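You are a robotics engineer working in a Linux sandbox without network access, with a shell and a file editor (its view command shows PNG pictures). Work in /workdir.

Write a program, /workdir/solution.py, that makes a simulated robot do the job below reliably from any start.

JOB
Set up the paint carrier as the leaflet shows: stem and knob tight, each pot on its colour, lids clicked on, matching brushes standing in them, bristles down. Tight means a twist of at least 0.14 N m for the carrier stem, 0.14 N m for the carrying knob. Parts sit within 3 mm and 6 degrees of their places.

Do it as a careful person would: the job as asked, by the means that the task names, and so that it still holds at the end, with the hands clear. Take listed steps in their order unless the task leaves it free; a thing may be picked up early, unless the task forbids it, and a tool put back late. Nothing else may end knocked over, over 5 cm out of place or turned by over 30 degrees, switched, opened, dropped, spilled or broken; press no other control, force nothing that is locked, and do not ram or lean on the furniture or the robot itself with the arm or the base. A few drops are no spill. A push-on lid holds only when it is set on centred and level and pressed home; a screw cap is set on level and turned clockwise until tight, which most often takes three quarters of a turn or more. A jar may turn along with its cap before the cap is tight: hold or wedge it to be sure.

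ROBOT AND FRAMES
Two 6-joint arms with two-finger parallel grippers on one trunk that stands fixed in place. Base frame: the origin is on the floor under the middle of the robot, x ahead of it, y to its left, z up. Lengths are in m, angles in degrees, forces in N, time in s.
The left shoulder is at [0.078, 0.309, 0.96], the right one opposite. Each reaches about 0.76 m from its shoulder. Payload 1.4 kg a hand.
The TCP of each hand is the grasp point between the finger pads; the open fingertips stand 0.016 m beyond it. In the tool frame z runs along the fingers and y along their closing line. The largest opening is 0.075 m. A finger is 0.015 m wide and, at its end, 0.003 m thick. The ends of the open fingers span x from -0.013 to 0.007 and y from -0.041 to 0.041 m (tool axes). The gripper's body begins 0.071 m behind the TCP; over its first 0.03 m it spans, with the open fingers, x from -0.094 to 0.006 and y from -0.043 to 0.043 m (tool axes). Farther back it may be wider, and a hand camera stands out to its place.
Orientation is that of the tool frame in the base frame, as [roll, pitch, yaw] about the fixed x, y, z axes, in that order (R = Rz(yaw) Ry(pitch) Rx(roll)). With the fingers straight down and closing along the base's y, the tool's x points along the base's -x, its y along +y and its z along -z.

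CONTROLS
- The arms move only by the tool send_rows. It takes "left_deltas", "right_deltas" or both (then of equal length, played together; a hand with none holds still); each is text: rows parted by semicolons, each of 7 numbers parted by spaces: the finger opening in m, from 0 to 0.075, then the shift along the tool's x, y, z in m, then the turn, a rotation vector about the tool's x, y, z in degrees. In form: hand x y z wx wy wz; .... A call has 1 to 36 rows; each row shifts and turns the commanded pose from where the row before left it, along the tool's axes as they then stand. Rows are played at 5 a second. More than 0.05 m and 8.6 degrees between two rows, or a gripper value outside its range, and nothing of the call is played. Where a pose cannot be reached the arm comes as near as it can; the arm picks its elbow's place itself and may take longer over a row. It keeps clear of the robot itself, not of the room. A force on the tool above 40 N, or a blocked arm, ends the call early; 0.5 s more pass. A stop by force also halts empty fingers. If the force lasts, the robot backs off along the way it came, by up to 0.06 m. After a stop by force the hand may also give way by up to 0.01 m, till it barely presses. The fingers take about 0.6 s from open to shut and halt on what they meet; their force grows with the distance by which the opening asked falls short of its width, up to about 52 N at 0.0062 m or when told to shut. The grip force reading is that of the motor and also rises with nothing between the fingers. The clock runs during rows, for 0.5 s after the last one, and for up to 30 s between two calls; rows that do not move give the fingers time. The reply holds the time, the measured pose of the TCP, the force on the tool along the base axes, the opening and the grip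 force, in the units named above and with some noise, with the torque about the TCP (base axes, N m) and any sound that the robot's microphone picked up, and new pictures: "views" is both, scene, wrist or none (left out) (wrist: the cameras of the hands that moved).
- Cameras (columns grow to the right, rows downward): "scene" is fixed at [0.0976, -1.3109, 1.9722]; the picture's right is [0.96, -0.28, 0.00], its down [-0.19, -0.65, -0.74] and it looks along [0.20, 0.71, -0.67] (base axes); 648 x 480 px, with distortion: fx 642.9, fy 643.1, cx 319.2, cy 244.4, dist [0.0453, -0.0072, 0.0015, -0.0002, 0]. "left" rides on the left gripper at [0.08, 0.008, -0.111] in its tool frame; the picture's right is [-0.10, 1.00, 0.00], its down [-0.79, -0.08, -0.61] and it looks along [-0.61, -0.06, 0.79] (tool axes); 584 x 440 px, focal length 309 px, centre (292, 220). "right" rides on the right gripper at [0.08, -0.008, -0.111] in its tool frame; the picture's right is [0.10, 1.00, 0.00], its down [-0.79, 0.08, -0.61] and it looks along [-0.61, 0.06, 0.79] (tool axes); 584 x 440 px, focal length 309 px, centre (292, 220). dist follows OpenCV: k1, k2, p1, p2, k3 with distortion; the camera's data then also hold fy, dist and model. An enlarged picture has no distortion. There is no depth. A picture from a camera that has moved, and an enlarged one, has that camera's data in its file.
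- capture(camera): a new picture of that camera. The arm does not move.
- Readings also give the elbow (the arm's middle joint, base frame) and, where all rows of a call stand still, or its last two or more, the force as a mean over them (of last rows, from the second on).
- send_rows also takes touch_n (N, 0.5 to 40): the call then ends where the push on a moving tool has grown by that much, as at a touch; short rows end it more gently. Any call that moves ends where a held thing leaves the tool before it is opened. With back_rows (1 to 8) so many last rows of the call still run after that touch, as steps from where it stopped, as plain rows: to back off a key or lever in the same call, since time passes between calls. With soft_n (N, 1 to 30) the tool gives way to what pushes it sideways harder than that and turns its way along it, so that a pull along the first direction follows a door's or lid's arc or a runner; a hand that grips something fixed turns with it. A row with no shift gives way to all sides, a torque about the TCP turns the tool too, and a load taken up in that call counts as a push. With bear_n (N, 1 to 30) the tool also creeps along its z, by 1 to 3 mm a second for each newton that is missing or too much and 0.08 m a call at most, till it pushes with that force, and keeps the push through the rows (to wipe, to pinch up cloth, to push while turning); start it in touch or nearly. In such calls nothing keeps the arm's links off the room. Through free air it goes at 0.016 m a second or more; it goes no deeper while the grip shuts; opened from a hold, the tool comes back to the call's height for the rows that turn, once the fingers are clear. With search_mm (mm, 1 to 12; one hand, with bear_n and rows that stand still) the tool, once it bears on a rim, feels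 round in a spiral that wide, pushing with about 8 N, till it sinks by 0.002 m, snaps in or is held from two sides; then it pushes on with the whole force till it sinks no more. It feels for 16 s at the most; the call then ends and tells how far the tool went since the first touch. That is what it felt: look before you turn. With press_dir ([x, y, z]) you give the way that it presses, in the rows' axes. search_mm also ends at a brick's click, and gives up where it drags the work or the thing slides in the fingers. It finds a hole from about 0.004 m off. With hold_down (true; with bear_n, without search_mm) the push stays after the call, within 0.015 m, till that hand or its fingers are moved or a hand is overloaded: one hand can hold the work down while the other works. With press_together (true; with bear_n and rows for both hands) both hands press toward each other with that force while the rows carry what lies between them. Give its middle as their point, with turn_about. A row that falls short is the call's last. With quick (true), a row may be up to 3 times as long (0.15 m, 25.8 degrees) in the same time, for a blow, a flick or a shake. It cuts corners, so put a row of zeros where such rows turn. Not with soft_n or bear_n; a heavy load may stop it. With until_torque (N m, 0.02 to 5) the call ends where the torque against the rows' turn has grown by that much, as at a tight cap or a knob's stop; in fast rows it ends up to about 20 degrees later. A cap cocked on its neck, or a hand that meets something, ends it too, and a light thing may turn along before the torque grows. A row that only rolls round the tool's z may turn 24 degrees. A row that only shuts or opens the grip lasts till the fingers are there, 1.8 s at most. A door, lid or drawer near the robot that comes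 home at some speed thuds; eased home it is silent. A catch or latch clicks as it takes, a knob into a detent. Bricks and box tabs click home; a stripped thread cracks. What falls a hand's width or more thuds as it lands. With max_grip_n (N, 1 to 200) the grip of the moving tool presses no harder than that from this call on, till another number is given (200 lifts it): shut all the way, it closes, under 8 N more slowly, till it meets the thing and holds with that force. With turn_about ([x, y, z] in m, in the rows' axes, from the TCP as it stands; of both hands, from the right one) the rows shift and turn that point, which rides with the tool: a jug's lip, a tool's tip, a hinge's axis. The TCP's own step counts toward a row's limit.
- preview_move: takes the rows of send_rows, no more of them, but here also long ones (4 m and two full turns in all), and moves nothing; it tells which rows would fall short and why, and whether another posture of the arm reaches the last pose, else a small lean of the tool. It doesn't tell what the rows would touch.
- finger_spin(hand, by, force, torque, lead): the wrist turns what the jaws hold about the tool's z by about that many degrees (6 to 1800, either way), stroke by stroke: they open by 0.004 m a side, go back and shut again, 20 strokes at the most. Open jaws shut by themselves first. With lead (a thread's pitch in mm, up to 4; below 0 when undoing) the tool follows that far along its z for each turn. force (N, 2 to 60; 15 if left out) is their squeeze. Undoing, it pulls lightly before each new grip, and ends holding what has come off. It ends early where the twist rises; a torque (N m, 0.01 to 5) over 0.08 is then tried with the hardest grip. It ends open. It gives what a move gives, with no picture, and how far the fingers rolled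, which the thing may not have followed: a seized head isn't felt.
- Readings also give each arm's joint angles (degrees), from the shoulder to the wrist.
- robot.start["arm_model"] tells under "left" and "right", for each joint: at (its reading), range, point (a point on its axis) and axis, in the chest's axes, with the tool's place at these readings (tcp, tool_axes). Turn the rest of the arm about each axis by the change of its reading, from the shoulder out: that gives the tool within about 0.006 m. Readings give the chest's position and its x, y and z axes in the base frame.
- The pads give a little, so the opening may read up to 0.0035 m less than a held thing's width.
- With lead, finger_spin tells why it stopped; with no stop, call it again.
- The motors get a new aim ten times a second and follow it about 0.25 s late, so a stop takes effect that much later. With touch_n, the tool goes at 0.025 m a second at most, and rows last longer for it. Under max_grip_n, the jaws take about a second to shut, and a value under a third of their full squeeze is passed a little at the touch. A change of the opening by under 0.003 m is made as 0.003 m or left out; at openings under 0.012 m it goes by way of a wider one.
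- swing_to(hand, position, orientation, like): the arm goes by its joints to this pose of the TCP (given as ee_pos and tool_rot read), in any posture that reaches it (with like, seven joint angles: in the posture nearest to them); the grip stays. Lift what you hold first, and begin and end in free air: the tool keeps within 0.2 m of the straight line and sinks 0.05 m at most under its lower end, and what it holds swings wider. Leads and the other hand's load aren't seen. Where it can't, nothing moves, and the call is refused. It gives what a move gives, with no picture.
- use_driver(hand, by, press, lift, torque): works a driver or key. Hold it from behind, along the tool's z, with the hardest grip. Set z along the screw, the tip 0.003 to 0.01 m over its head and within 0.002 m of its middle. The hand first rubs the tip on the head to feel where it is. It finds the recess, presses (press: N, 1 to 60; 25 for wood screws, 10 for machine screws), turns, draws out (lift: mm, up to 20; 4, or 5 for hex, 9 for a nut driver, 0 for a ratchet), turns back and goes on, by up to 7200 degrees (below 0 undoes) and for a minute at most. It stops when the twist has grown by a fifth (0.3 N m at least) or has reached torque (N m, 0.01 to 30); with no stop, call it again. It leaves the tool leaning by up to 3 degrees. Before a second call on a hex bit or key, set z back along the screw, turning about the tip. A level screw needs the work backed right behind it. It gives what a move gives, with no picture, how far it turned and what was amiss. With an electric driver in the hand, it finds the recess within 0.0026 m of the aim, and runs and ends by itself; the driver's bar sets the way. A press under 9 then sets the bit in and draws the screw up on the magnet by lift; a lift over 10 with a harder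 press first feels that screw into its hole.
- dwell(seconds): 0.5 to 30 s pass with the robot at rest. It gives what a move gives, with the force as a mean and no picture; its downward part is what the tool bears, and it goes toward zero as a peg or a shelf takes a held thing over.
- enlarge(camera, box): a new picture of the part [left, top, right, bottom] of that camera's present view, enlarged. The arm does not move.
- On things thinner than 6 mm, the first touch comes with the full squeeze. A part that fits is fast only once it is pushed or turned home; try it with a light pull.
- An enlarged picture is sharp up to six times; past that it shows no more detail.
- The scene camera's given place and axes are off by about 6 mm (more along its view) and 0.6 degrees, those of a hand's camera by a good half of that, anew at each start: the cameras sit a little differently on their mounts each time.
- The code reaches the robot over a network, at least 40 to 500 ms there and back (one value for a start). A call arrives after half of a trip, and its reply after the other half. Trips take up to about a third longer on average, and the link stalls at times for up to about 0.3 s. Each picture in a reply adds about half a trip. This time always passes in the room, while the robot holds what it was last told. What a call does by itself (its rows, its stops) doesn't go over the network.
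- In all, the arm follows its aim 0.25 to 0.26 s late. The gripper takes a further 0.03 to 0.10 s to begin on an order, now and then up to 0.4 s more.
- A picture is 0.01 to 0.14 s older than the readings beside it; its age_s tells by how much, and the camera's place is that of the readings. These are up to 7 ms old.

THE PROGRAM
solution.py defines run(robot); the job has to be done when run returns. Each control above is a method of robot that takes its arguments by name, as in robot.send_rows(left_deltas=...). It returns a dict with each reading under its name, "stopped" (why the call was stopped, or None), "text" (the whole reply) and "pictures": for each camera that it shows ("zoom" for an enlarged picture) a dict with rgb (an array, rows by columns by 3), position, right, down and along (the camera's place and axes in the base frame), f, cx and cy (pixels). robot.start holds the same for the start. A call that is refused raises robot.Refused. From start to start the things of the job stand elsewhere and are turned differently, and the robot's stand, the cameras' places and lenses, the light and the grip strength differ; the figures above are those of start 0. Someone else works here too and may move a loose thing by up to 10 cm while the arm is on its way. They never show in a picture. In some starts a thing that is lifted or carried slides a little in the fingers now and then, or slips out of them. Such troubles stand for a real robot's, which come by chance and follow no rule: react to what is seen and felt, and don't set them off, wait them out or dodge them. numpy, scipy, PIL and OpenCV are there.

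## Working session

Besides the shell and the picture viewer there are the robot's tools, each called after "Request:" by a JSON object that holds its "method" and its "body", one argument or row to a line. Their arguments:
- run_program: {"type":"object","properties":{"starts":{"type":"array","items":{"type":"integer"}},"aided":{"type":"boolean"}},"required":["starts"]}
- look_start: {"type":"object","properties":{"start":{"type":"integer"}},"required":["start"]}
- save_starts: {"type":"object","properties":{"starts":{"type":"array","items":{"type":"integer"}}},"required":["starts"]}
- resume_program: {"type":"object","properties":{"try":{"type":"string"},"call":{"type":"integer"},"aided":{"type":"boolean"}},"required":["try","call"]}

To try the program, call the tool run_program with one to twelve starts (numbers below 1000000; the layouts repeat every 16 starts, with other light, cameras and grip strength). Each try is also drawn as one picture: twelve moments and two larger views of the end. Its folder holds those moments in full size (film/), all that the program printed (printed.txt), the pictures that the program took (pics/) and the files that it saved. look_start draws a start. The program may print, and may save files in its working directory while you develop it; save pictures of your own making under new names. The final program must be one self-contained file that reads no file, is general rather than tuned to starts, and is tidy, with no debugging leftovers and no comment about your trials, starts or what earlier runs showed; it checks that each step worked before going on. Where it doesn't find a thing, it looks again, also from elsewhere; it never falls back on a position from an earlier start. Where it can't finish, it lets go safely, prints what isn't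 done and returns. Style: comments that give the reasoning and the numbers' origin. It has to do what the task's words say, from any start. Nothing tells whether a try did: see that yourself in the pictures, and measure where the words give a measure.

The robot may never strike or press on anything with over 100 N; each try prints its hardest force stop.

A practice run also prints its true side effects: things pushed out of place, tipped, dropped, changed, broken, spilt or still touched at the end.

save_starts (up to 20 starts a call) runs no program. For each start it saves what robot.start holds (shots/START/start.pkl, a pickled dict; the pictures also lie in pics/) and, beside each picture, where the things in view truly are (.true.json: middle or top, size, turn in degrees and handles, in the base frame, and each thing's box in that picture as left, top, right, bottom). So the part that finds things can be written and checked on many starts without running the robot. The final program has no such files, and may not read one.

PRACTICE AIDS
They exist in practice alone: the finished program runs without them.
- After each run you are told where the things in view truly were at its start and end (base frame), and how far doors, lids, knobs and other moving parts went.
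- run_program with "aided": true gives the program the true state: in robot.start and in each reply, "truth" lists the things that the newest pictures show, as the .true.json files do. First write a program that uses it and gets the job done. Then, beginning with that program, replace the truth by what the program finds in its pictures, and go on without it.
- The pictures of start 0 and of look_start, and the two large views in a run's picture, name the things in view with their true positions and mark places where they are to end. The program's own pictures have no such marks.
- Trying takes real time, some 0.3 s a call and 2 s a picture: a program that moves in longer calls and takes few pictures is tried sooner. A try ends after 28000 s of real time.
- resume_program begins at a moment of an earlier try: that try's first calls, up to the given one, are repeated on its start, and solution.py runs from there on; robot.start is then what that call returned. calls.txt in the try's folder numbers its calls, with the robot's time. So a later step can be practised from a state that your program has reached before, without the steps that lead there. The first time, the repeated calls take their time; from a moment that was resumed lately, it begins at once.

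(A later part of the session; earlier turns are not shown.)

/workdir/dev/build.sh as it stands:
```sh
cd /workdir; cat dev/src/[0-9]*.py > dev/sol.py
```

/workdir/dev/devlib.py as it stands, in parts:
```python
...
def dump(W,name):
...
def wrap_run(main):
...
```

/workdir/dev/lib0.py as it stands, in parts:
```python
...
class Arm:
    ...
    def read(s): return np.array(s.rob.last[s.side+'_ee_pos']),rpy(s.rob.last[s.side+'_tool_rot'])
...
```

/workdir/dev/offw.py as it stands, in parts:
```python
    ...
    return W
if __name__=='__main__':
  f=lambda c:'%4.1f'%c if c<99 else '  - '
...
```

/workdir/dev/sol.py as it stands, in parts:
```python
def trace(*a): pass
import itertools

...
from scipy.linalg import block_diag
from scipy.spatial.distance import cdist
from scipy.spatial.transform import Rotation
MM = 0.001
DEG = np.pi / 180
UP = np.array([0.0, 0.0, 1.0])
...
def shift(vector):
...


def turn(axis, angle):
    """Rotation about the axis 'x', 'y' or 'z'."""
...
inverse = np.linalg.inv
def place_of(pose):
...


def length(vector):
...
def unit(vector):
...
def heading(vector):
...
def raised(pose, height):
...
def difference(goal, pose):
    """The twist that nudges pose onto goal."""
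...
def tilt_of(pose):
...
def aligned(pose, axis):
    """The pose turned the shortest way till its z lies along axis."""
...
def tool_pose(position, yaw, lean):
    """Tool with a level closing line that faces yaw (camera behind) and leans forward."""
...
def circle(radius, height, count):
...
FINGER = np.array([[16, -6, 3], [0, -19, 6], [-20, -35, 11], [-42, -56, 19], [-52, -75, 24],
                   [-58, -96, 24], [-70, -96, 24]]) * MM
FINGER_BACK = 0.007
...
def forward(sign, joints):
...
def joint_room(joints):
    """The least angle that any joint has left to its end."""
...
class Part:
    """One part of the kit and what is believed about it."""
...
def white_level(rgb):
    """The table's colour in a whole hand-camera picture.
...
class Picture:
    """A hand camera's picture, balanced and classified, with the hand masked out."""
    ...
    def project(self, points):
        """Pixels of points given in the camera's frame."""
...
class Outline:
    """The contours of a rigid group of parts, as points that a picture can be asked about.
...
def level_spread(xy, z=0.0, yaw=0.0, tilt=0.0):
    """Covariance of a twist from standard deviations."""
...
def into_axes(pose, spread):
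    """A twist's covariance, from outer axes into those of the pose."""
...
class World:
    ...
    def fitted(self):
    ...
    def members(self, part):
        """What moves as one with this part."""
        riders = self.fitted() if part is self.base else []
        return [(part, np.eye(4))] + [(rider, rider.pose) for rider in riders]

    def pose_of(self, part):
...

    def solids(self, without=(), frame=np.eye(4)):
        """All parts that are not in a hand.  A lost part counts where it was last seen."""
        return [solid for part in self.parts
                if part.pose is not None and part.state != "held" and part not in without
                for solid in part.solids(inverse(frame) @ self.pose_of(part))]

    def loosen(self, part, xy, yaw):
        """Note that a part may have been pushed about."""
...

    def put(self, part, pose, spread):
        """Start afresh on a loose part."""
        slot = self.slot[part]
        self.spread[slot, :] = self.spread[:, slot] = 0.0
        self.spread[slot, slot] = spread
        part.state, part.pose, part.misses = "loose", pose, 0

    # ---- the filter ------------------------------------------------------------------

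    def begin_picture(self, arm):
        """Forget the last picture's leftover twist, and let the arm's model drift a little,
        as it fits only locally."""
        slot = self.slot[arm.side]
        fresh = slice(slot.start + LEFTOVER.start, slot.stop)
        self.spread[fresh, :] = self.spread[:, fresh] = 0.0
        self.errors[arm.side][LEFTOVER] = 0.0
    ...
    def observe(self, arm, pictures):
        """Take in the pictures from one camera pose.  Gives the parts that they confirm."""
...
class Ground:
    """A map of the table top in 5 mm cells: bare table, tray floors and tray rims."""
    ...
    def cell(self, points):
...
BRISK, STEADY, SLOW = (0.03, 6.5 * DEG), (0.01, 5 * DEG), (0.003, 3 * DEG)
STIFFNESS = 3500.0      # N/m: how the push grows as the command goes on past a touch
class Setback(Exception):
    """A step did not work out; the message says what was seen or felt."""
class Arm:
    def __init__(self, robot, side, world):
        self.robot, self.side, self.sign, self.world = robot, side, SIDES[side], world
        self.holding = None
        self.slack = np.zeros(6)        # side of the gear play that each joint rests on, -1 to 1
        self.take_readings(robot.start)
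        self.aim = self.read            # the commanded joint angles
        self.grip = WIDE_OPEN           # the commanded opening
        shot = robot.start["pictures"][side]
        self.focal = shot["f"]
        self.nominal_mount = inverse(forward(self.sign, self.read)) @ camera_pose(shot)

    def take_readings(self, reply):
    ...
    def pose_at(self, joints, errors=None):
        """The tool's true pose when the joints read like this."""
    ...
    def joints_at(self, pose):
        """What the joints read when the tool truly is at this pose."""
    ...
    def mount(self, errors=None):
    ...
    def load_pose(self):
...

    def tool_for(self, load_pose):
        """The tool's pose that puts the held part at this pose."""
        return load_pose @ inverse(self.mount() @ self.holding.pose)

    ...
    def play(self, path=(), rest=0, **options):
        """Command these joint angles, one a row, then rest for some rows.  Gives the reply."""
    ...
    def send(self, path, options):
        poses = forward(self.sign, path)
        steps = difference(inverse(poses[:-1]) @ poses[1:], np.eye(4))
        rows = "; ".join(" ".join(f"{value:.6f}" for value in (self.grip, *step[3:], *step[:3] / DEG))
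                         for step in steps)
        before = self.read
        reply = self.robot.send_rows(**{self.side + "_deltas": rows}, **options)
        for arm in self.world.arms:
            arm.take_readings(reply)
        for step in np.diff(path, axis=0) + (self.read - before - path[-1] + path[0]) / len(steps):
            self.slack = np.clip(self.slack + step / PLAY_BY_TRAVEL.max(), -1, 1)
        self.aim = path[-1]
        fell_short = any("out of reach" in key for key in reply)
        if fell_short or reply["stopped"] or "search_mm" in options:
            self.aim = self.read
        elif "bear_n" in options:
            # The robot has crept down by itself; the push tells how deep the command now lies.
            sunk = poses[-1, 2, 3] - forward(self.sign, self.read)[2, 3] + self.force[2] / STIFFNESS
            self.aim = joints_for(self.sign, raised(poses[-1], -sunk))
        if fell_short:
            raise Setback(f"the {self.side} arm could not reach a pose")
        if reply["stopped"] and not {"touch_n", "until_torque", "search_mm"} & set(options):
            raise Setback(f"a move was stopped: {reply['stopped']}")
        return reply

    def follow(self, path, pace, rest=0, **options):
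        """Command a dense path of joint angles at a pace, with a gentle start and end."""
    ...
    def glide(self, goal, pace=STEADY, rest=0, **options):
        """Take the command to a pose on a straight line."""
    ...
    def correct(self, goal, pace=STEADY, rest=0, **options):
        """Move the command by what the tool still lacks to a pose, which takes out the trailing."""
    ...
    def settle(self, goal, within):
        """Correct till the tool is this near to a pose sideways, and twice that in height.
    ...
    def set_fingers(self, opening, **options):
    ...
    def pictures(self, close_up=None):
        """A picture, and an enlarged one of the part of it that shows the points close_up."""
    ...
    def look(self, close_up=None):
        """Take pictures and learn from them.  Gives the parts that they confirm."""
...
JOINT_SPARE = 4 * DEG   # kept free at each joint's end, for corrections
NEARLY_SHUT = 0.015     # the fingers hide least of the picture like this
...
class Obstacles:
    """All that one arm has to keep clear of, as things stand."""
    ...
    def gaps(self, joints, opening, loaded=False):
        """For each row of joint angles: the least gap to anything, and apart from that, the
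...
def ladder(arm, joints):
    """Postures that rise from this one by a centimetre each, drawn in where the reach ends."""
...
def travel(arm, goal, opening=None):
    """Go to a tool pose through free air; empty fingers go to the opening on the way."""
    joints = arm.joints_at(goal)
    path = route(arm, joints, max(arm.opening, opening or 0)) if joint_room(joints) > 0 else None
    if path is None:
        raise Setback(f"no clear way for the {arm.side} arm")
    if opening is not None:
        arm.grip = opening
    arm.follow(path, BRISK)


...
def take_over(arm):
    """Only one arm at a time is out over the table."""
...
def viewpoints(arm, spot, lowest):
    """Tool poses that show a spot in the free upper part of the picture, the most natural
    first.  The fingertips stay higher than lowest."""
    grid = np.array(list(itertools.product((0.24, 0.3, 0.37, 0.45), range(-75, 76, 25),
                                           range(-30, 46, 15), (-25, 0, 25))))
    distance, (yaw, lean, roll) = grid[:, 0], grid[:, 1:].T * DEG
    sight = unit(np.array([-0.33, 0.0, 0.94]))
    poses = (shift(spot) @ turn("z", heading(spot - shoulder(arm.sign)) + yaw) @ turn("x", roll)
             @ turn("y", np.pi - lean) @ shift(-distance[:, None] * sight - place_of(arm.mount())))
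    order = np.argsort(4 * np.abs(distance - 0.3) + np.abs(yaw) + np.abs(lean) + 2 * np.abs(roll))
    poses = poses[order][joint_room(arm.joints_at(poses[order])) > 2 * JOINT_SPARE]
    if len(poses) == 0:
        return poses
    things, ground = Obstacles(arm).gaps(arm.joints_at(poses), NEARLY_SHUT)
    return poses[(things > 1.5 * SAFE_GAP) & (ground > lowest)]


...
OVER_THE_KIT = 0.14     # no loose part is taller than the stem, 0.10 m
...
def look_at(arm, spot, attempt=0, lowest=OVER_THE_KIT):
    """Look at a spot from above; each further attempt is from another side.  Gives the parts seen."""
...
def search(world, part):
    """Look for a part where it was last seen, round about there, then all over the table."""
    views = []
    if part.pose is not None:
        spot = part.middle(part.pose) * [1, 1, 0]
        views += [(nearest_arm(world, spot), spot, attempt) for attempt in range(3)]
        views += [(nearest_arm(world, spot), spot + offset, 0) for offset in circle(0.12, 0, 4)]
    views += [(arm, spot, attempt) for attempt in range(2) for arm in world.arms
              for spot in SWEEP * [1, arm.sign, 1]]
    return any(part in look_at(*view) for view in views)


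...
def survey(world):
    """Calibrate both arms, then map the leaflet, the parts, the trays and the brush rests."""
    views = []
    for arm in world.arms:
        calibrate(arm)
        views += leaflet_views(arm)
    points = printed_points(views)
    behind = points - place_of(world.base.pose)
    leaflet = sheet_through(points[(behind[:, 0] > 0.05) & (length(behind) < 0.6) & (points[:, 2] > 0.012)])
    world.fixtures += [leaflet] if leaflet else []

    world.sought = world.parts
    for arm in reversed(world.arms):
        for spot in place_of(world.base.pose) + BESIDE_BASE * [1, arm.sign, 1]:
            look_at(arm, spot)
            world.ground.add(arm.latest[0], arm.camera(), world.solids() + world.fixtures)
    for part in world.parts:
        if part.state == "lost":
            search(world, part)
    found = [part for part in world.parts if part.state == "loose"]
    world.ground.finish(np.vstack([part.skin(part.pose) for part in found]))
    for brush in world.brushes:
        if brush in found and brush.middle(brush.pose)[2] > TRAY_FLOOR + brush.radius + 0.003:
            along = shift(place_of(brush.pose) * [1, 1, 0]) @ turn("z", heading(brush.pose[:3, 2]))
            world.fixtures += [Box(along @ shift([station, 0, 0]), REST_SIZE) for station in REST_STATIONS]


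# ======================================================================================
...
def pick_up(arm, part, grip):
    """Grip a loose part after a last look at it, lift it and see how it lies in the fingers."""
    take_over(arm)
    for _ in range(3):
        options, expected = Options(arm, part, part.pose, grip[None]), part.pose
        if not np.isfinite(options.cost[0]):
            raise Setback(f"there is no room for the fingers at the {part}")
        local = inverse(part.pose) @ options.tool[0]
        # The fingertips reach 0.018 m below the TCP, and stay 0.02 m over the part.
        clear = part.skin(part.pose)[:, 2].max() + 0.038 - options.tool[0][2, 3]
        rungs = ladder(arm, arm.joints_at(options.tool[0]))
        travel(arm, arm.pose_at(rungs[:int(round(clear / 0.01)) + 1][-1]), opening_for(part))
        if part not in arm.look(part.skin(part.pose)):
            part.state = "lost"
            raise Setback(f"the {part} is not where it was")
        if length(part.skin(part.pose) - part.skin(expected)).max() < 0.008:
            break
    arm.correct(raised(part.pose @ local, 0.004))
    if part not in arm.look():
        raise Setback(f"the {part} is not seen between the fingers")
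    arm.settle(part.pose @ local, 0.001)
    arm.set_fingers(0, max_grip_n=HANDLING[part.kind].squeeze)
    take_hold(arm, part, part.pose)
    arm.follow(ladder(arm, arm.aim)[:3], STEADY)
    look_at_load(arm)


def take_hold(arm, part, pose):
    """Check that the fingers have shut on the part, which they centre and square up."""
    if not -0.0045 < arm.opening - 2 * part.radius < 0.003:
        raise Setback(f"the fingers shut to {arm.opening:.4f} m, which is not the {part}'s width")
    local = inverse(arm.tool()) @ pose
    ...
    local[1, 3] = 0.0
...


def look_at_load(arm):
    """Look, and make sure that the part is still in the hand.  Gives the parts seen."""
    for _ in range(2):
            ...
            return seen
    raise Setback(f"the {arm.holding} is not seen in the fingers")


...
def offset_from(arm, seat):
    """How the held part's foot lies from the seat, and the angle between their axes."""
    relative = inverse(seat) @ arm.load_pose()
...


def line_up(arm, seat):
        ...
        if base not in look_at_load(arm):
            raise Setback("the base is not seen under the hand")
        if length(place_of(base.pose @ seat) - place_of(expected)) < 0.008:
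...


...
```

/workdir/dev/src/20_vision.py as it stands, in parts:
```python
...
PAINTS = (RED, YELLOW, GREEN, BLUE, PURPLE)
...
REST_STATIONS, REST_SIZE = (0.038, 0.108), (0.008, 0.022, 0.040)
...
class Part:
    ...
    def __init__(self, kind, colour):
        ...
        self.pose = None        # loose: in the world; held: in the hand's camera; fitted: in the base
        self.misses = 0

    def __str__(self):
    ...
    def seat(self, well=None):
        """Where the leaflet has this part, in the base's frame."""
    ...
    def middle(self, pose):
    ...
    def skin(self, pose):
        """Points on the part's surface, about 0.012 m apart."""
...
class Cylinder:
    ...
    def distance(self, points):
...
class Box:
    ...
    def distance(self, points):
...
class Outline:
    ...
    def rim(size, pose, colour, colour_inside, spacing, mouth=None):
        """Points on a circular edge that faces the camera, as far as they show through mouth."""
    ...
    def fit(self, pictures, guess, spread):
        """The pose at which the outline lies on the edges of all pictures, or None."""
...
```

```bash
cd /workdir; cat > dev/src/70_grips.py <<'E'


# ======================================================================================
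# Choosing grips.  The closing line always crosses the part's axis at a right angle, so a
# grip is a lean and a height, and the hand may stand at any angle round the axis.
# ======================================================================================

class Handling:
    """How one kind of part is handled, in degrees, mm and N.

    grips: groups of (leans of the tool against the axis, heights of the pinch over the foot,
    tool z of the pinch, extra cost).  gap: left on each side by the open fingers.
    squeeze: grip force.  entry: how far over its seat the part first meets its mate.
    rest: how far over its seat it stays till it is screwed or pressed home."""

    def __init__(self, grips, gap, squeeze, entry, rest):
        lean, height, depth, self.costs = np.array([
            (lean * DEG, height * MM, depth * MM, cost)
            for leans, heights, depth, cost in grips for lean in leans for height in heights]).T
        self.grips = tool_pose(np.outer(height, UP), 0.0, lean) @ shift(-np.outer(depth, UP))
        self.gap, self.squeeze, self.entry, self.rest = gap * MM, squeeze, entry * MM, rest * MM


# An upright tool reaches only about 0.5 m, so grips lean forward.  A grip that leans by about 60
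# degrees serves a lying part as well as a standing one: that stands up the brushes, and fallen parts.
HANDLING = {
    "stem": Handling([((10, 20, 30, 40, 50), (70,), 4, 0), ((-75, -60, -10, 60, 75), (66,), 8, 2)],
                     gap=8, squeeze=35, entry=14, rest=4),
    "knob": Handling([((0, 10, 20, 30, 40), (16,), 6, 0), ((-25, -12, 50, 60), (16,), 6, 1)],
                     gap=8, squeeze=35, entry=14, rest=7),
    "pot": Handling([((15, 25, 35, 45), (40,), 4, 0), ((-15, 0, 55, 62), (40,), 4, 0.5),
                     ((-75, -60, -45), (36,), 4, 2)], gap=7, squeeze=25, entry=16, rest=0),
    "lid": Handling([((0, 10, 20, 30, 40), (11,), 10, 0), ((-25, -12, 50), (11,), 10, 1)],
                    gap=6, squeeze=45, entry=13, rest=1.6),
    "brush": Handling([((-46, -54, -62), (84, 126), 10, 0), ((-75, -60, -45, 45, 60, 75), (90, 120), 14, 3)],
                      gap=7, squeeze=25, entry=50, rest=0),
}
ROUND_THE_AXIS = turn("z", np.arange(0, 360, 10) * DEG)


def opening_for(part):
    return 2 * (part.radius + HANDLING[part.kind].gap)


def awkwardness(arm, obstacles, poses, opening, headroom):
    """A cost for working at each of these tool poses: near 0 for a relaxed arm with room
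    round the hand, infinite where the hand does not fit or cannot rise by headroom."""
    joints = arm.joints_at(poses)
    room = np.minimum(joint_room(joints), joint_room(arm.joints_at(raised(poses, headroom))))
    cost, within = np.full(room.shape, np.inf), room > JOINT_SPARE
    if within.any():
        things, ground = obstacles.gaps(joints[within], opening)
        terms = [np.maximum(0.014 - things, 0) / 0.004, np.maximum(0.002 - ground, 0) / 0.001,
                 np.maximum(16 * DEG - room[within], 0) / (8 * DEG),
                 (joints[within, 4] - np.pi / 2) / (60 * DEG), joints[within, 5] / (120 * DEG)]
        cost[within] = np.where((things > 0.002) & (ground > -0.001), np.sum(np.square(terms), axis=0), np.inf)
    return cost


class Options:
    """For each grip, the best way for an arm to hold a part at a pose: its cost and tool pose."""

    def __init__(self, arm, part, pose, grips=None, headroom=0.03):
        grips = HANDLING[part.kind].grips if grips is None else grips
        obstacles = Obstacles(arm, [part] + arm.world.arms)
        poses = pose @ ROUND_THE_AXIS @ grips[:, None]
        self.round = awkwardness(arm, obstacles, poses, opening_for(part), headroom)
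        self.cost, self.tool = self.round.min(axis=1), poses[np.arange(len(grips)), self.round.argmin(axis=1)]


def best_tool_pose(arm, part, pose, grip, headroom=0.03):
    options = Options(arm, part, pose, grip[None], headroom)
    if not np.isfinite(options.cost[0]):
        raise Setback(f"the {arm.side} hand has no room or reach for this grip on the {part}")
    return options.tool[0]


def free_places(world, part):
    """Poses, 0.04 m apart, in which the part can be put down on level ground clear of all else."""
    ground = world.ground
    spots = ground.points.reshape(*ground.SHAPE, 3)[::8, ::8].reshape(-1, 3).copy()
    spots[:, 2] = ground.height(spots)
    room = part.height / 2 if part.kind == "brush" else part.radius
    spots = spots[ground.even[ground.cell(spots)] > room + 0.005]
    for solid in world.solids([part]) + world.fixtures:
        spots = spots[solid.distance(spots + 0.01 * UP) > room + 0.02]
    if part.kind != "brush":
        return shift(spots)
    return shift(spots + part.radius * UP) @ turn("y", -np.pi / 2) @ shift(-part.height / 2 * UP)
E
cat > dev/src/80_skills.py <<'E'


# ======================================================================================
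# Handling one part.
# ======================================================================================

HOVER = 0.02    # the hand stops this far short of a goal for a last look


def downward(arm):
    return (arm.tool()[:3, :3].T @ -UP).round(4).tolist()


def rise(arm, height):
    rungs = ladder(arm, arm.aim)[:1 + round(height / 0.01)]
    if len(rungs) > 1:
        arm.follow(rungs, STEADY)


def close_in(arm, part, goal):
    """Bring the open fingers round a part, which may be moved meanwhile.  goal() gives the
    tool's pose for the place where the part is believed to be."""
    world = arm.world
    landmark = world.base if part.state == "fitted" else part
    take_over(arm)
    for _ in range(3):
        tool, expected = goal(), world.pose_of(part)
        # The fingertips reach up to 0.018 m below the TCP.
        clear = part.skin(expected)[:, 2].max() + 0.018 + HOVER - tool[2, 3]
        rungs = ladder(arm, arm.joints_at(tool))[:1 + round(clear / 0.01)]
        travel(arm, arm.pose_at(rungs[-1]), opening_for(part))
        if landmark not in arm.look(part.skin(expected) if part is landmark else None):
            landmark.misses += 1
            raise Setback(f"the {landmark} is not seen where it was")
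        if length(part.skin(world.pose_of(part)) - part.skin(expected)).max() < 0.008:
            break
    local = inverse(expected) @ tool
    arm.correct(raised(world.pose_of(part) @ local, 0.004))
    if landmark not in arm.look() and landmark.misses:
        raise Setback(f"the {part} is not seen between the fingers")
    if length(place_of(world.pose_of(part) @ local) - place_of(arm.tool())) > 0.015:
        raise Setback(f"the {part} is not between the fingers")
    arm.settle(world.pose_of(part) @ local, 0.001)


def squeeze(arm, part, force):
    """Shut the fingers and check that they meet the part.  The pads give by up to 0.0035 m."""
    arm.set_fingers(0, max_grip_n=force)
    if not -0.0045 < arm.opening - 2 * part.radius < 0.003:
        raise Setback(f"the fingers shut to {arm.opening:.4f} m, which is not the {part}'s width")


def pick_up(arm, part, grip):
    """Grip a loose part, lift it and see how it lies in the fingers."""
    close_in(arm, part, lambda: best_tool_pose(arm, part, part.pose, grip))
    squeeze(arm, part, HANDLING[part.kind].squeeze)
    # The two flat pads centre the part and square it up.
    local = inverse(arm.tool()) @ part.pose
    local = aligned(local, unit(local[:3, 2] * [1, 0, 1]))
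    local[1, 3] = 0.0
    arm.holding, part.state, part.pose = part, "held", inverse(arm.mount()) @ local
    rise(arm, HOVER)
    look_at_load(arm)
    trace("held", difference(arm.mount() @ part.pose, local) / np.repeat([DEG, MM], 3), arm.opening)


def look_at_load(arm):
    """Look, and make sure that the part is still in the hand.  Gives the parts seen."""
    for _ in range(2):
        seen = arm.look(arm.holding.skin(arm.load_pose()))
        if arm.holding in seen:
            return seen
    raise Setback(f"the {arm.holding} is not seen in the fingers")


def over(arm, seat, height):
    """The nearest tool pose that holds the part in line with the seat, this high over it."""
    load = aligned(arm.load_pose(), seat[:3, 2])
    load[:3, 3] = place_of(seat) + height * UP
    return load @ arm.hold()


def offset_from(arm, seat):
    """How the held part's foot lies from the seat, and the angle between their axes."""
    relative = inverse(seat) @ arm.load_pose()
    return seat[:3, :3] @ place_of(relative), tilt_of(relative)


def line_up(arm):
    """Bring the held part just over the mouth of its seat.  Part and base are measured in the
    same picture, so the arm's and the camera's errors drop out."""
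    world, part = arm.world, arm.holding
    entry = HANDLING[part.kind].entry
    for _ in range(4):
        take_over(arm)
        expected = world.seat_of(part)
        travel(arm, raised(best_tool_pose(arm, part, expected, arm.hold(), entry + HOVER), entry + HOVER))
        if world.base not in look_at_load(arm):
            search(world, world.base)
        elif length(offset_from(arm, world.seat_of(part))[0][:2]) < 0.015:
            break
    # The wells leave 0.5 mm round a pot, and each mouth's chamfer about 1 mm more.
    for tolerance in np.array([0.7, 0.7, 0.8, 1.0, 1.5]) * MM:
        arm.settle(over(arm, world.seat_of(part), entry + 0.004), 0.5 * MM)
        seen = look_at_load(arm)
        offset, tilt = offset_from(arm, world.seat_of(part))
        trace("line_up", offset / MM, tilt / DEG)
        if world.base in seen and length(offset[:2]) < tolerance and tilt < 2.5 * DEG * tolerance / MM:
            return
    raise Setback(f"the {part} does not come to rest over its place")


def lower(arm, seat, heights):
    """Take the held part down through these heights over the seat.  True, and no farther, once
    it bears on something: the push has grown by twice what the joints' friction feigns."""
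    free = arm.force[2]
    for height in heights:
        arm.correct(over(arm, seat, height), SLOW, rest=2)
        trace("lower", height / MM, offset_from(arm, seat)[0] / MM, arm.force, free)
        if arm.force[2] - free > 4:
            return True
    return False


def let_go(arm):
    part, pose = arm.holding, arm.load_pose()
    arm.set_fingers(opening_for(part))
    arm.holding = None
    arm.world.put(part, pose, level_spread(0.004, 0.002, 5 * DEG, 2 * DEG))


def set_in(arm):
    """Put the held part into its seat and let go of it."""
    world, part = arm.world, arm.holding
    handling = HANDLING[part.kind]
    for _ in range(3):
        line_up(arm)
        seat, arm.heard = world.seat_of(part), ""
        # The first step goes only 4 mm in, so a part that meets the rim is pushed with 14 N at most.
        first, last = handling.entry - 0.004, handling.rest - 0.0005
        if lower(arm, seat, np.linspace(first, last, 2 + int((first - last) / 0.016))):
            if offset_from(arm, seat)[0][2] > handling.rest + 0.003:
                arm.play(rest=3, bear_n=8, search_mm=4, press_dir=downward(arm))
        look_at_load(arm)
        height = offset_from(arm, world.seat_of(part))[0][2]
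        trace("in", offset_from(arm, world.seat_of(part))[0] / MM)
        if height < handling.rest + 0.0035:
            break
        rise(arm, handling.entry + HOVER - height)
    else:
        raise Setback(f"the {part} stays {height:.4f} m over its seat")
    if part.kind == "lid" and "snap" not in arm.heard:
        # The grip carries about 20 N before the lid slides in it.
        push(arm, 20)
    let_go(arm)
    part.state, part.pose = "fitted", raised(part.seat(), handling.rest)
    part.fast = handling.rest == 0 or part.kind == "lid" and "snap" in arm.heard
    arm.look()
    confirm(arm, [part])


def push(arm, force):
    """From a touch, push down with about this force and come back."""
    start = arm.pose_at(arm.aim)
    arm.glide(raised(start, -force / STIFFNESS - 0.001), SLOW, rest=2)
    trace("push", force, arm.force, arm.heard)
    arm.glide(start, SLOW)


def press_home(world, lid):
    """Press a lid that sits on its pot till it clicks, with both fingertips in its funnel."""
    # The lowest corner of a leaning fingertip is to lie on the lid's middle line, 2.5 mm under its rim.
    leans = np.arange(10, 51, 10) * DEG
    touches = tool_pose((lid.height - 0.0025) * UP, 0.0, leans) @ shift([-FINGER_BACK, 0, -FINGER[0, 0]])
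    costs = np.array([Options(arm, lid, world.pose_of(lid), touches).cost + leans for arm in world.arms])
    arm, touch = (things[i] for things, i in zip((world.arms, touches), np.unravel_index(costs.argmin(), costs.shape)))
    take_over(arm)
    local = inverse(world.pose_of(lid)) @ best_tool_pose(arm, lid, world.pose_of(lid), touch)
    travel(arm, raised(world.pose_of(lid) @ local, HOVER), 0.032)
    if world.base not in arm.look():
        raise Setback("the base is not seen under the hand")
    arm.settle(raised(world.pose_of(lid) @ local, 0.004), 0.001)
    arm.heard = ""
    arm.correct(world.pose_of(lid) @ local, SLOW)
    # A click takes up to about 25 N, and the robot stops a move at 40 N.
    for force in (22, 28, 34):
        push(arm, force)
        if "snap" in arm.heard:
            lid.fast = True
            break
    rise(arm, HOVER)
    arm.look()
    confirm(arm, [lid])
    if not lid.fast:
        raise Setback("a lid does not click")


def put_down(arm, pose=None):
    """Put the held part down on the table, by default at a free place nearby."""
    part = arm.holding
    if pose is None:
        places = free_places(arm.world, part)
        costs = [Options(arm, part, place, arm.hold()[None]).cost[0]
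                 + 10 * length(place_of(place) - place_of(arm.load_pose())) for place in places]
        if not np.isfinite(costs).any():
            raise Setback(f"there is no free place for the {part}")
        pose = places[np.argmin(costs)]
    take_over(arm)
    travel(arm, raised(best_tool_pose(arm, part, pose, arm.hold()), HOVER))
    arm.look(part.skin(arm.load_pose()))
    arm.settle(over(arm, pose, 0.006), 0.002)
    lower(arm, pose, np.arange(0.001, -0.007, -0.002))
    let_go(arm)
    rise(arm, HOVER)
    if part not in arm.look():
        part.misses += 1
E
cat > dev/src/85_screw.py <<'E'


# ======================================================================================
# Turning about the carrier's axis.  finger_spin needs an upright tool, which seldom reaches
# the base, so the whole arm swings a leaning hand round the axis, stroke by stroke.
# ======================================================================================

# The pads slip on a part at about 0.7 x squeeze x radius.  This much of squeeze x radius lets
# them slip at three times the twist that the job asks for, so a thread cannot be forced.
CLUTCH = 0.6
# The 0.14 N m of the job, and 0.05 for the scatter of the reading from stroke to stroke.
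TIGHT = 0.19
PITCH = 1.1 * MM


class Swing:
    """The widest clockwise stroke that either arm can make with a hold on the stem or the
    knob: arm, grip, the yaw at which it begins, and its angle."""

    def __init__(self, world, part):
        self.world, self.part, self.turned, best = world, part, None, -np.inf
        handling = HANDLING[part.kind]
        for arm in world.arms:
            for grip, extra, costs in zip(handling.grips, handling.costs, Options(arm, part, self.axis()).round):
                for first in range(len(costs)):
                    run = costs[first - np.arange(17)]
                    count = np.argmin(np.r_[run < 6, False])
                    if count > 1 and count - run[:count].mean() - extra > best:
                        best = count - run[:count].mean() - extra
                        self.arm, self.grip = arm, grip
                        self.first, self.angle = first * 10 * DEG, (count - 1) * 10 * DEG
        if not np.isfinite(best):
            raise Setback(f"neither arm can turn the {part}")

    def axis(self):
        return shift(place_of(self.world.pose_of(self.part)))

    def tool(self, turned=0.0):
        return self.axis() @ turn("z", self.first - turned) @ self.grip

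    def take_hold(self, force):
        """Go to the stroke's beginning, look where the base is now, and grip."""
        arm = self.arm
        if self.turned is None:
            close_in(arm, self.part, self.tool)
        else:
            arm.follow(np.r_[[arm.aim], arm.joints_at(self.tool(np.linspace(self.turned, 0, 20)))], BRISK)
            if self.world.base not in arm.look() or length(place_of(self.tool()) - place_of(arm.tool())) > 0.015:
                raise Setback("the base is not seen where it was")
            arm.settle(self.tool(), 0.0015)
        trace("height", gauge(arm, self.part), self.part.pose[2, 3] / MM, heading(self.world.base.pose[:3, 0]) / DEG)
        squeeze(arm, self.part, force)

    def stroke(self, angle, pace, **options):
        """Turn the command clockwise about the axis, keeping whatever it leads the tool by."""
        command = self.arm.pose_at(self.arm.aim)
        axis = shift(place_of(command) + place_of(self.axis()) - place_of(self.tool()))
        poses = axis @ turn("z", -np.linspace(0, angle, 20)) @ inverse(axis) @ command
        self.turned = angle
        self.arm.follow(self.arm.joints_at(poses), pace, **options)

    def let_go(self):
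        self.arm.set_fingers(opening_for(self.part))


def screw_down(world, part):
    """Turn the stem or the knob till it is down on its seat and tight.

    The twist is read at the end of each stroke, always in the same posture, so the joints'
    friction is the same each time and the strokes that run free show how much it is."""
    swing, twists = Swing(world, part), []
    arm = swing.arm
    trace("swing", arm.side, swing.angle / DEG, 180 - tilt_of(swing.grip) / DEG)
    while len(twists) < 2 or min(twists[-2:]) < TIGHT + np.clip(min(twists), 0, 0.1):
        if len(twists) * swing.angle > 2 * np.pi * (HANDLING[part.kind].rest / PITCH + 3):
            raise Setback(f"the {part} does not come tight")
        swing.take_hold(CLUTCH / part.radius)
        # A light push starts the thread, follows it down, and keeps the base from turning along.
        swing.stroke(swing.angle, BRISK, bear_n=5, press_dir=downward(arm))
        twists.append(arm.torque[2])
        trace("stroke", arm.force, arm.torque, arm.opening, (place_of(arm.tool()) - place_of(swing.tool(swing.angle))) / MM)
        swing.let_go()
        if twists[-1] > TIGHT:
            world.loosen(world.base, 0.002, 10 * DEG)
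    part.fast = True
    arm.look()
    confirm(arm, [part])


def turn_carrier(world, angle):
    """Ease the carrier off the table by its knob and turn it, to bring wells within reach.
    It only ever turns clockwise, so any drag on the table tightens the threads."""
    swing = Swing(world, world.knob)
    arm, count = swing.arm, int(np.ceil(angle / swing.angle))
    for _ in range(count):
        swing.take_hold(40)
        # The carrier's 5 N sag the arm by about 3 mm.
        arm.glide(raised(arm.pose_at(arm.aim), 0.006), SLOW)
        before = arm.tool()
        swing.stroke(angle / count, STEADY)
        arm.glide(raised(arm.pose_at(arm.aim), -0.007), SLOW)
        swing.let_go()
        world.base.pose = world.base.pose @ turn("z", difference(arm.tool(), before)[2])
        world.loosen(world.base, 0.004, 4 * DEG)
        if world.base not in arm.look():
            raise Setback("the base is not seen as it was turned")
E
cat > dev/src/90_plan.py <<'E'


# ======================================================================================
# Deciding what to do next.  Costs are in the units of awkwardness().
# ======================================================================================

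# Each extra handling is another chance of a slip, so it has to save this much awkwardness.
TURN_COST, RELAY_COST = 3.0, 5.0
Move = collections.namedtuple("Move", "cost part arm grip well turn relay", defaults=(None, 0.0, None))


def costs_at(world, part, pose, headroom=0.03):
    """The cost of holding the part at a pose, by arm and by grip."""
    return np.array([Options(arm, part, pose, headroom=headroom).cost + HANDLING[part.kind].costs / 2
                     for arm in world.arms])


def seat_costs(world, part, wells, angle):
    """The cost of setting such a part in, by well, arm and grip, with the carrier turned by angle."""
    before = world.base.pose
    world.base.pose = before @ turn("z", -angle)
    costs = [costs_at(world, part, world.base.pose @ part.seat(well), HANDLING[part.kind].entry + HOVER)
             for well in wells]
    world.base.pose = before
    return np.array(costs) + (TURN_COST + angle / np.pi if angle else 0.0)


def cheapest(world, part, costs, **details):
    arm, grip = np.unravel_index(costs.argmin(), costs.shape)
    return Move(costs.min(), part, world.arms[arm], HANDLING[part.kind].grips[grip], **details)


def next_move(world, parts):
    """The next move toward fitting these parts, which are of one kind: straight into a seat if
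    that is easy, else after a turn of the carrier, or by way of a free place on the table."""
    sample = parts[0]
    taken = [part.well for part in world.fitted() if part.kind == sample.kind]
    wells = [None] if sample in (world.stem, world.knob) else [well for well in PAINTS if well not in taken]
    # Far wells come first, while nothing stands in front of them.
    wells.sort(key=lambda well: -(world.base.pose @ sample.seat(well))[0, 3])
    picks = np.array([costs_at(world, part, part.pose) for part in parts])
    mismatch = np.array([[np.inf if part.colour in PAINTS and part.colour != well else 0.0 for part in parts]
                         for well in wells])
    moves, all_seats = [], []
    for angle in np.arange(0, 360 if world.knob.fast else 1, 20) * DEG:
        all_seats.append(seat_costs(world, sample, wells, angle))
        costs = all_seats[-1][:, None] + picks + mismatch[..., None, None]
        # Any lid goes on any pot: share them out so that each arm keeps enough for its own side.
        for well, part in zip(*linear_sum_assignment(np.minimum(costs.min(axis=(2, 3)), 100))):
            moves.append(cheapest(world, parts[part], costs[well, part], well=wells[well], turn=angle))
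            if angle == 0 and moves[-1].cost < picks[part].min() + TURN_COST:
                return moves[-1]
    seats = np.min(all_seats, axis=0)
    if min(move.cost for move in moves) > picks[0].min() + RELAY_COST:
        seats = (seats + mismatch[:, 0, None, None]).min(axis=0)
        for place in free_places(world, sample):
            there = costs_at(world, sample, place)
            moves.append(cheapest(world, sample, picks[0] + there + (there + seats).min() + RELAY_COST, relay=place))
    best = min(moves, key=lambda move: move.cost)
    if not np.isfinite(best.cost):
        for part in parts:
            part.misses += 1
        raise Setback(f"no grip takes the {sample} from where it lies to its place")
    return best


def advance(world):
    """Do the next thing that the leaflet asks for.  False when there is nothing left."""
    if world.base.state == "lost" or world.base.misses:
        search(world, world.base)
    for step in ([world.stem], [world.knob], world.pots, world.lids, world.brushes):
        for part in step:
            if part.state == "fitted" and not part.fast:
                (press_home if part.kind == "lid" else screw_down)(world, part)
                return True
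        waiting = [part for part in step if part.state != "fitted"]
        if waiting:
            break
    else:
        confirm(None, world.fitted())
        return False
    for part in waiting:
        if part.state == "lost" or part.misses > 1:
            search(world, part)
            return True
    move = next_move(world, waiting)
    trace("MOVE", "%.1f" % move.cost, str(move.part), move.arm.side, move.well, "lean", round(np.arctan2(move.grip[0, 2], -move.grip[2, 2]) / DEG), "turn", move.turn / DEG, None if move.relay is None else place_of(move.relay))
    if move.turn:
        turn_carrier(world, move.turn)
    elif move.relay is not None:
        pick_up(move.arm, move.part, move.grip)
        put_down(move.arm, move.relay)
    else:
        move.part.well = move.well
        pick_up(move.arm, move.part, move.grip)
        set_in(move.arm)
    return True


def free_hand(arm):
    """After a setback: put down what the hand still has, or note its loss, and get clear."""
    part = arm.holding
    if arm.grip == 0:
        arm.play(rest=5)
    if part is not None and arm.opening < min(2 * part.radius, part.height) / 2:
        arm.world.lose(arm)
    if arm.holding is not None:
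        rise(arm, 0.06)
        put_down(arm)
    elif arm.grip == 0:
        arm.set_fingers(arm.opening + 0.014)
    rise(arm, OVER_THE_KIT - arm.tool()[2, 3])


def run(robot):
    world = World()
    world.arms = [Arm(robot, side, world) for side in ("right", "left")]

    def attempt(action, *arguments):
        """Gives the action's result, or None after a setback."""
        try:
            return action(*arguments)
        except (Setback, robot.Refused) as setback:
            print(f"Setback: {setback}")
            trace("SETBACK", setback)
            return None

    # The job takes about 22 steps; it is given up after five setbacks in a row.
    setbacks, surveyed, more = 0, False, True
    for _ in range(80):
        more = attempt(advance if surveyed else survey, world)
        surveyed = surveyed or bool(more)
        setbacks = setbacks + 1 if more is None else 0
        if more is None:
            for arm in world.arms:
                attempt(free_hand, arm)
        if more is False or setbacks == 5:
            break
    for arm in world.arms:
        attempt(park, arm)
    undone = [str(part) for part in world.parts[1:] if not (part.state == "fitted" and part.fast)]
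    print("Not done: " + ", ".join(undone) if undone else "The carrier is set up.")
E
cat > dev/src/65_check.py <<'E'


def gauge(arm, part):
    """Measure a fitted part against the base in the arm's latest picture.  True if it is seen at
    its seat, within the 3 mm and 6 degrees of the job once it has been made fast."""
    world, camera = arm.world, arm.camera()
    guess = inverse(camera) @ world.pose_of(part)
    outline = world.outline(arm, [(part, np.eye(4))])
    points, _, _, shown = outline.points(arm.latest[0], guess)
    if len(points) < 20 or shown < 0.2:
        return False
    # Its mate holds each part on the axis; only a brush has room to lean.
    spread = level_spread(0.7 * MM, 3 * MM, 1 * DEG, (3 if part.kind == "brush" else 0.7) * DEG)
    match = outline.fit(arm.latest, guess, into_axes(camera, spread))
    if match is None or match.support < 0.55:
        trace("gauge", str(part), "unseen", match and match.support)
        return False
    found = inverse(world.base.pose) @ camera @ match.pose
    height = found[2, 3] - part.seat()[2, 3]
    trace("gauge", str(part), (place_of(found) - place_of(part.seat())) / MM, "%.1f" % (tilt_of(found) / DEG), "%.2f" % match.support)
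    rest = 0.0 if part.fast else HANDLING[part.kind].rest
    if not (-0.003 < height < rest + 0.003 and tilt_of(found) < 6 * DEG):
        return False
    part.pose = found if part.kind == "brush" else raised(part.seat(), np.clip(height, 0, rest))
    return True


def confirm(arm, parts):
    """Make sure that these fitted parts are at their seats: in the latest picture of the arm, if
    one is given, else from several sides.  A part that is not counts as lost."""
    world = WORLD[0]
    doubtful = [part for part in parts if arm is None or not gauge(arm, part)]
    for attempt, viewer in itertools.product(range(3), world.arms):
        if doubtful and world.base in look_at(viewer, world.base.middle(world.base.pose) + 0.04 * UP, attempt):
            doubtful = [part for part in doubtful if not gauge(viewer, part)]
    for part in doubtful:
        part.state, part.pose, part.fast = "lost", world.pose_of(part), False
    if doubtful:
        raise Setback("not seen in place: " + ", ".join(map(str, doubtful)))
E
python - <<'E'
def sub(p,*pairs):
    p='dev/src/'+p; s=open(p).read()
    for a,b in zip(pairs[::2],pairs[1::2]):
        assert a in s,(p,a); s=s.replace(a,b)
    open(p,'w').write(s)
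sub('65_check.py','def confirm(arm, parts):','def confirm(world, parts, arm=None):','    world = WORLD[0]\n','')
sub('80_skills.py','confirm(arm, [part])','confirm(world, [part], arm)','confirm(arm, [lid])','confirm(world, [lid], arm)','ladder(arm, arm.aim)[:1 + round(height / 0.01)]','ladder(arm, arm.aim)[:1 + max(round(height / 0.01), 0)]')
sub('85_screw.py','confirm(arm, [part])','confirm(world, [part], arm)')
sub('90_plan.py','confirm(None, world.fitted())','confirm(world, world.fitted())')
sub('10_geometry.py','import itertools','import collections\nimport itertools','from scipy.spatial.distance','from scipy.optimize import linear_sum_assignment\nfrom scipy.spatial.distance')
sub('20_vision.py','        self.misses = 0\n','''        self.misses = 0         # pictures in a row that should have shown it and did not
        self.fast = False       # screwed tight, clicked on, or in a seat that needs neither
        self.fallen = False     # once it has dropped, it may lie anyhow
''')
sub('30_world.py','''        """What moves as one with this part."""
        riders = self.fitted() if part is self.base else []''','''        """What moves as one with this part.  The brushes stand loosely, so they do not."""
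        riders = [rider for rider in self.fitted() if part is self.base and rider.kind != "brush"]''',
'''    def solids(self, without''','''    def seat_of(self, part):
        return self.base.pose @ part.seat()

    def solids(self, without''',
'''    # ---- the filter --''','''    def lose(self, arm):
        """Note that the arm's load has dropped out of the fingers."""
        part, pose = arm.holding, arm.load_pose()
        part.state, part.fallen, arm.holding = "lost", True, None
        part.pose = raised(pose, -part.skin(pose)[:, 2].min())

    # ---- the filter --''')
sub('40_arm.py','''    def tool_for(self, load_pose):
        """The tool's pose that puts the held part at this pose."""
        return load_pose @ inverse(self.mount() @ self.holding.pose)''','''    def hold(self):
        """The tool's pose in the frame of the part that it holds."""
        return inverse(self.mount() @ self.holding.pose)''',
'        self.holding = None\n','        self.holding, self.latest, self.heard = None, None, ""\n',
'''        for arm in self.world.arms:
            arm.take_readings(reply)
''','''        self.heard += str(reply.get("heard", ""))
        for arm in self.world.arms:
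            arm.take_readings(reply)
''')
sub('50_paths.py','''    if opening is not None:
        arm.grip''','''    if opening is not None and arm.holding is None:
        arm.grip''','gaps(arm.joints_at(poses), NEARLY_SHUT)','gaps(arm.joints_at(poses), NEARLY_SHUT, loaded=True)')
sub('60_survey.py','''    return any(part in look_at(*view) for view in views)''','''    if not any(part in look_at(*view) for view in views):
        raise Setback(f"the {part} is nowhere to be seen")''',
'''REST_SIZE) for station in REST_STATIONS]
''','''REST_SIZE) for station in REST_STATIONS]
    return True
''')
E
cat >> dev/devlib.py <<'E'
_adv=sol.advance
def advance(W):
    os.makedirs('s',exist_ok=True); dump(W,'s/%04d.pkl'%(len(ROB[0].log)-1)); return _adv(W)
sol.advance=advance
E
cat > dev/sub.py <<'E'
def sub(p,*pairs):
    import glob
    p=glob.glob('/workdir/dev/src/'+p+'*')[0]; s=open(p).read()
    for a,b in zip(pairs[::2],pairs[1::2]):
        assert a in s,(p,a); s=s.replace(a,b)
    open(p,'w').write(s)
E
cat > dev/full.py <<'E'
import sys; sys.path.insert(0,'/workdir/dev')
from devlib import *
run=wrap_run(sol.run)
E
sh dev/build.sh; python -m pyflakes dev/sol.py 2>&1 | head; du -sh runs/015_start6 runs/017_start6/*; df -h /workdir | tail -1
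```

```text
python3.13: No module named pyflakes
105M	runs/015_start6
2.8M	runs/017_start6/brush.pkl
16K	runs/017_start6/calls.txt
2.8M	runs/017_start6/film
1.2M	runs/017_start6/film.png
2.8M	runs/017_start6/lid.pkl
24M	runs/017_start6/log.pkl
4.0K	runs/017_start6/notes.txt
11M	runs/017_start6/pics
0	runs/017_start6/printed.txt
4.0K	runs/017_start6/solution.py
51M	runs/017_start6/w
/dev/vda        252G  3.0G   79G   4% /
```

```bash
cd /workdir; cat > dev/devlib.py <<'E'
import sys,pickle,time,traceback,os,copy,zlib,glob; sys.path.insert(0,'/workdir/dev')
import sol
from sol import *
np.set_printoptions(linewidth=200,suppress=True,precision=2)
LOG=[None]; ROB=[None]
class Rec:
    def __init__(s,robot):
        s.r=robot; s.start=robot.start; s.log=[('start',{},s.strip(robot.start))]; s.Refused=robot.Refused; s.last=robot.start
        for d in 'pws': os.makedirs(d,exist_ok=True)
    def strip(s,r): return {k:v for k,v in r.items() if k!='pictures'}
    def __getattr__(s,n):
        def f(**k):
            r=getattr(s.r,n)(**k)
            if r.get('pictures'): pickle.dump({c:{**p,'rgb':cv2.imencode('.png',p['rgb'],[cv2.IMWRITE_PNG_COMPRESSION,1])[1]} for c,p in r['pictures'].items()},open('p/%04d.pkl'%len(s.log),'wb'))
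            s.log.append((n,k,s.strip(r)))
            if 'left_ee_pos' in r or 'right_ee_pos' in r: s.last={**s.last,**r}
            return r
        return f
    def save(s): pickle.dump(s.log,open('log.pkl','wb'))
def shots(run,n): return {c:{**p,'rgb':cv2.imdecode(p['rgb'],1)} for c,p in pickle.load(open(run+'/p/%04d.pkl'%n,'rb')).items()}
def note(*a):
    r=ROB[0]
    if r is None: return print(*a)
    if LOG[0] is None: LOG[0]=open('notes.txt','w')
    print('[%d %.0fs]'%(len(r.log)-1,r.last.get('time',0)),*a,file=LOG[0]); LOG[0].flush()
def draw(W,arm,pic):
    im=np.clip(pic.rgb[...,::-1]*255,0,255).astype(np.uint8).copy()
    for p in W.parts:
        if p.state=='loose' or p.state=='fitted' and p.kind=='brush': T=inverse(arm.camera())@W.pose_of(p); o=W.outline(arm,W.members(p))
        elif p is arm.holding: T=p.pose; o=Outline([(p,np.eye(4))],[],True)
        else: continue
        if T[2,3]<-0.1 or length(T[:3,3])>0.7: continue
        for u in pic.project(o.points(pic,T)[0]): cv2.circle(im,(int(u[0]*16),int(u[1]*16)),10,(0,0,255) if p.misses else (255,0,255) if p.state=='held' else (255,255,0),-1,cv2.LINE_AA,4)
    return im
def dump(W,name):
    keep=[(a.robot,getattr(a,'latest',None)) for a in W.arms]; pts=W.ground.points; W.ground.points=None
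    for a in W.arms: a.robot=a.latest=None
    open(name,'wb').write(zlib.compress(pickle.dumps(W),1)); W.ground.points=pts
    for a,k in zip(W.arms,keep): a.robot,a.latest=k
def load(name):
    b=open(name,'rb').read(); W=pickle.loads(zlib.decompress(b) if b[0]==0x78 else b); W.ground.points=Ground().points
    for p in W.parts:
        for k,v in Part(p.kind,p.colour).__dict__.items():
            if not hasattr(p,k) or k in('radius','height'): setattr(p,k,v)
    for k,v in World().__dict__.items():
        if not hasattr(W,k): setattr(W,k,v)
    for a in W.arms: a.__dict__.setdefault('heard','')
    return W
_look=Arm.look
def look(self,close_up=None):
    n=len(ROB[0].log); dump(self.world,'w/%04d.pkl'%n)
    t=time.process_time(); seen=_look(self,close_up); W=self.world; lost=[str(p) for p in W.parts if p.state=='lost']
    note('look',n,self.side,'%.2f'%(time.process_time()-t),'seen',len(seen),'base' if W.base in seen else '','LOAD-UNSEEN' if self.holding is not None and self.holding not in seen else '',('lost',lost if len(lost)<3 else len(lost)) if lost else '',[str(p) for p in W.parts if p.misses] or '')
    return seen
Arm.look=look
USUAL=('_ee_pos','_tool_rot','_force','force','_torque','_opening','angles','_elbow','z of','position','axes','time','text','pictures','truth','real')
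def extra(r): return {k:v for k,v in r.items() if not k.endswith(USUAL) and v and not k.startswith('stopped ')}
_send=Arm.send
def send(self,path,options):
    try: return _send(self,path,options)
    finally:
        r=ROB[0].log[-1][2]
        if extra(r): note('   !',extra(r))
Arm.send=send
def wrap_run(main):
    def run(robot):
        rob=ROB[0]=Rec(robot); LOG[0]=None; t=time.time()
        try: main(rob)
        except Exception: note(traceback.format_exc()); print(traceback.format_exc()[-300:])
        finally: note('END real %.0f'%(time.time()-t)); rob.save()
    return run
sol.trace=note
def revive(robot,path):
    W=load('/workdir/runs/'+path)
    for a in W.arms: a.robot=robot
    if 'left_ee_pos' not in robot.start: robot.dwell(seconds=.5)
    for a in W.arms: a.take_readings(robot.last)
    return W
def tr(*names):
    for l in ROB[0].log[::-1][:2]:
        T=[(t['name'][-8:],t['centre'],t['yaw'],t['tilt']) for t in l[2].get('truth',[]) if any(n in t['name'] for n in names) and (t['centre'][2]>.773 or 'base' in t['name'])]
        if T: return T
_adv=sol.advance
def advance(W):
    dump(W,'s/%04d.pkl'%(len(ROB[0].log)-1)); return _adv(W)
sol.advance=advance
E
cat > dev/relook.py <<'E'
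# usage: relook.py RUN n1 n2 ... : repeats the looks at these call numbers and draws them
import sys; sys.path.insert(0,'/workdir/dev')
from devlib import *
class Fake:
    def __init__(s,p): s.p=p
    def capture(s,camera): return {'pictures':s.p}
def setup(run,n):
    W=load(run+'/w/%04d.pkl'%n); p=shots(run,n); a=[a for a in W.arms if a.side in p][0]
    a.robot=Fake(p); pics=a.pictures()
    if os.path.exists(run+'/p/%04d.pkl'%(n+1)) and 'zoom' in (z:=shots(run,n+1)): pics.append(Picture(z['zoom'],white_level(p[a.side]['rgb']),inverse(a.mount()),a.opening))
    a.latest=pics
    return W,a,pics
def find(run): return run if '/' in run else glob.glob('/workdir/runs/%s'%(run.replace(':','_start')+('' if ':' in run else '_*')))[0]
if __name__=='__main__':
    ims=[]
    for arg in sys.argv[1:]:
        if ':' in arg or '/' in arg: run=find(arg); continue
        n=int(arg.rstrip('zblr')); W,a,pics=setup(run,n)
        seen=W.observe(a,pics); print(n,[str(p) for p in seen],'miss',[str(p) for p in W.parts if p.misses])
        if 'r' in arg: W.parts=[]
        for pic in (pics if 'b' in arg else pics[-1:] if 'z' in arg else pics[:1]):
            im=draw(W,a,pic)
            if 'l' in arg: im=np.uint8([(0,0,220),(0,200,230),(0,150,0),(220,0,0),(160,0,120),(0,120,255),(100,150,190),(255,255,255),(230,190,150),(40,40,40)])[pic.label]
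            c=np.zeros((440,584,3),np.uint8); k=min(440/im.shape[0],584/im.shape[1],1); im=cv2.resize(im,None,fx=k,fy=k); c[:im.shape[0],:im.shape[1]]=im; cv2.putText(c,arg,(5,18),0,.6,(0,0,255),2); ims.append(c)
    while len(ims)%3 and len(ims)>3: ims.append(ims[0]*0)
    cv2.imwrite('/workdir/dev/m.png',np.vstack([np.hstack(ims[i:i+3]) for i in range(0,len(ims),3)]))
E
python - <<'E'
import sys; sys.path.insert(0,'dev')
from sub import sub
sub('90','''def run(robot):
    world = World()
    world.arms = [Arm(robot, side, world) for side in ("right", "left")]

    def attempt(action, *arguments):
        """Gives the action's result, or None after a setback."""
        try:
            return action(*arguments)
        except (Setback, robot.Refused) as setback:
            print(f"Setback: {setback}")
            trace("SETBACK", setback)
            return None

    # The job takes about 22 steps; it is given up after five setbacks in a row.
    setbacks, surveyed, more = 0, False, True
    for _ in range(80):
        more = attempt(advance if surveyed else survey, world)
        surveyed = surveyed or bool(more)
        setbacks = setbacks + 1 if more is None else 0
        if more is None:
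            for arm in world.arms:
                attempt(free_hand, arm)
        if more is False or setbacks == 5:
            break
    for arm in world.arms:
        attempt(park, arm)
    undone = [str(part) for part in world.parts[1:] if not (part.state == "fitted" and part.fast)]
    print("Not done: " + ", ".join(undone) if undone else "The carrier is set up.")
''','''def attempt(action, argument):
    """False if the action ends in a setback."""
    try:
        action(argument)
    except Setback as setback:
        print(f"Setback: {setback}")
        trace("SETBACK", setback)
        return False
    return True


def work(world):
    """The job takes about 22 steps.  It is given up after 80, or after five setbacks in a row."""
    setbacks = 0
    for _ in range(80):
        setbacks = 0 if attempt(advance, world) else setbacks + 1
        for arm in world.arms if setbacks else []:
            attempt(free_hand, arm)
        if world.inspected or setbacks == 5:
            break
    for arm in world.arms:
        attempt(park, arm)
    undone = [str(part) for part in world.parts if part is not world.base and not part.fast]
    print("The carrier is set up." if world.inspected else "Not done: " + (", ".join(undone) or "the last check"))


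def run(robot):
    world = World()
    world.arms = [Arm(robot, side, world) for side in ("right", "left")]
    work(world)
''','''    """Do the next thing that the leaflet asks for.  False when there is nothing left."""
''','''    """Do the next thing that the leaflet asks for."""
    if not world.surveyed:
        return survey(world)
''','''                (press_home if part.kind == "lid" else screw_down)(world, part)
                return True''','''                return (press_home if part.kind == "lid" else screw_down)(world, part)''',
'''        confirm(world, world.fitted())
        return False''','''        confirm(world, world.fitted())
        world.inspected = True
        return''','''            search(world, part)
            return True''','''            return search(world, part)''','''        set_in(move.arm)
    return True''','''        set_in(move.arm)''')
sub('60','    return True\n','    world.surveyed = True\n')
sub('30','        self.sought = [self.base]\n','        self.sought, self.surveyed, self.inspected = [self.base], False, False\n')
sub('40','''        reply = self.robot.send_rows(**{self.side + "_deltas": rows}, **options)
''','''        try:
            reply = self.robot.send_rows(**{self.side + "_deltas": rows}, **options)
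        except self.robot.Refused as refusal:
            raise Setback(f"a move was refused: {refusal}") from None
''')
E
sh dev/build.sh; cp dev/full.py solution.py
```

```text
(no output)
```

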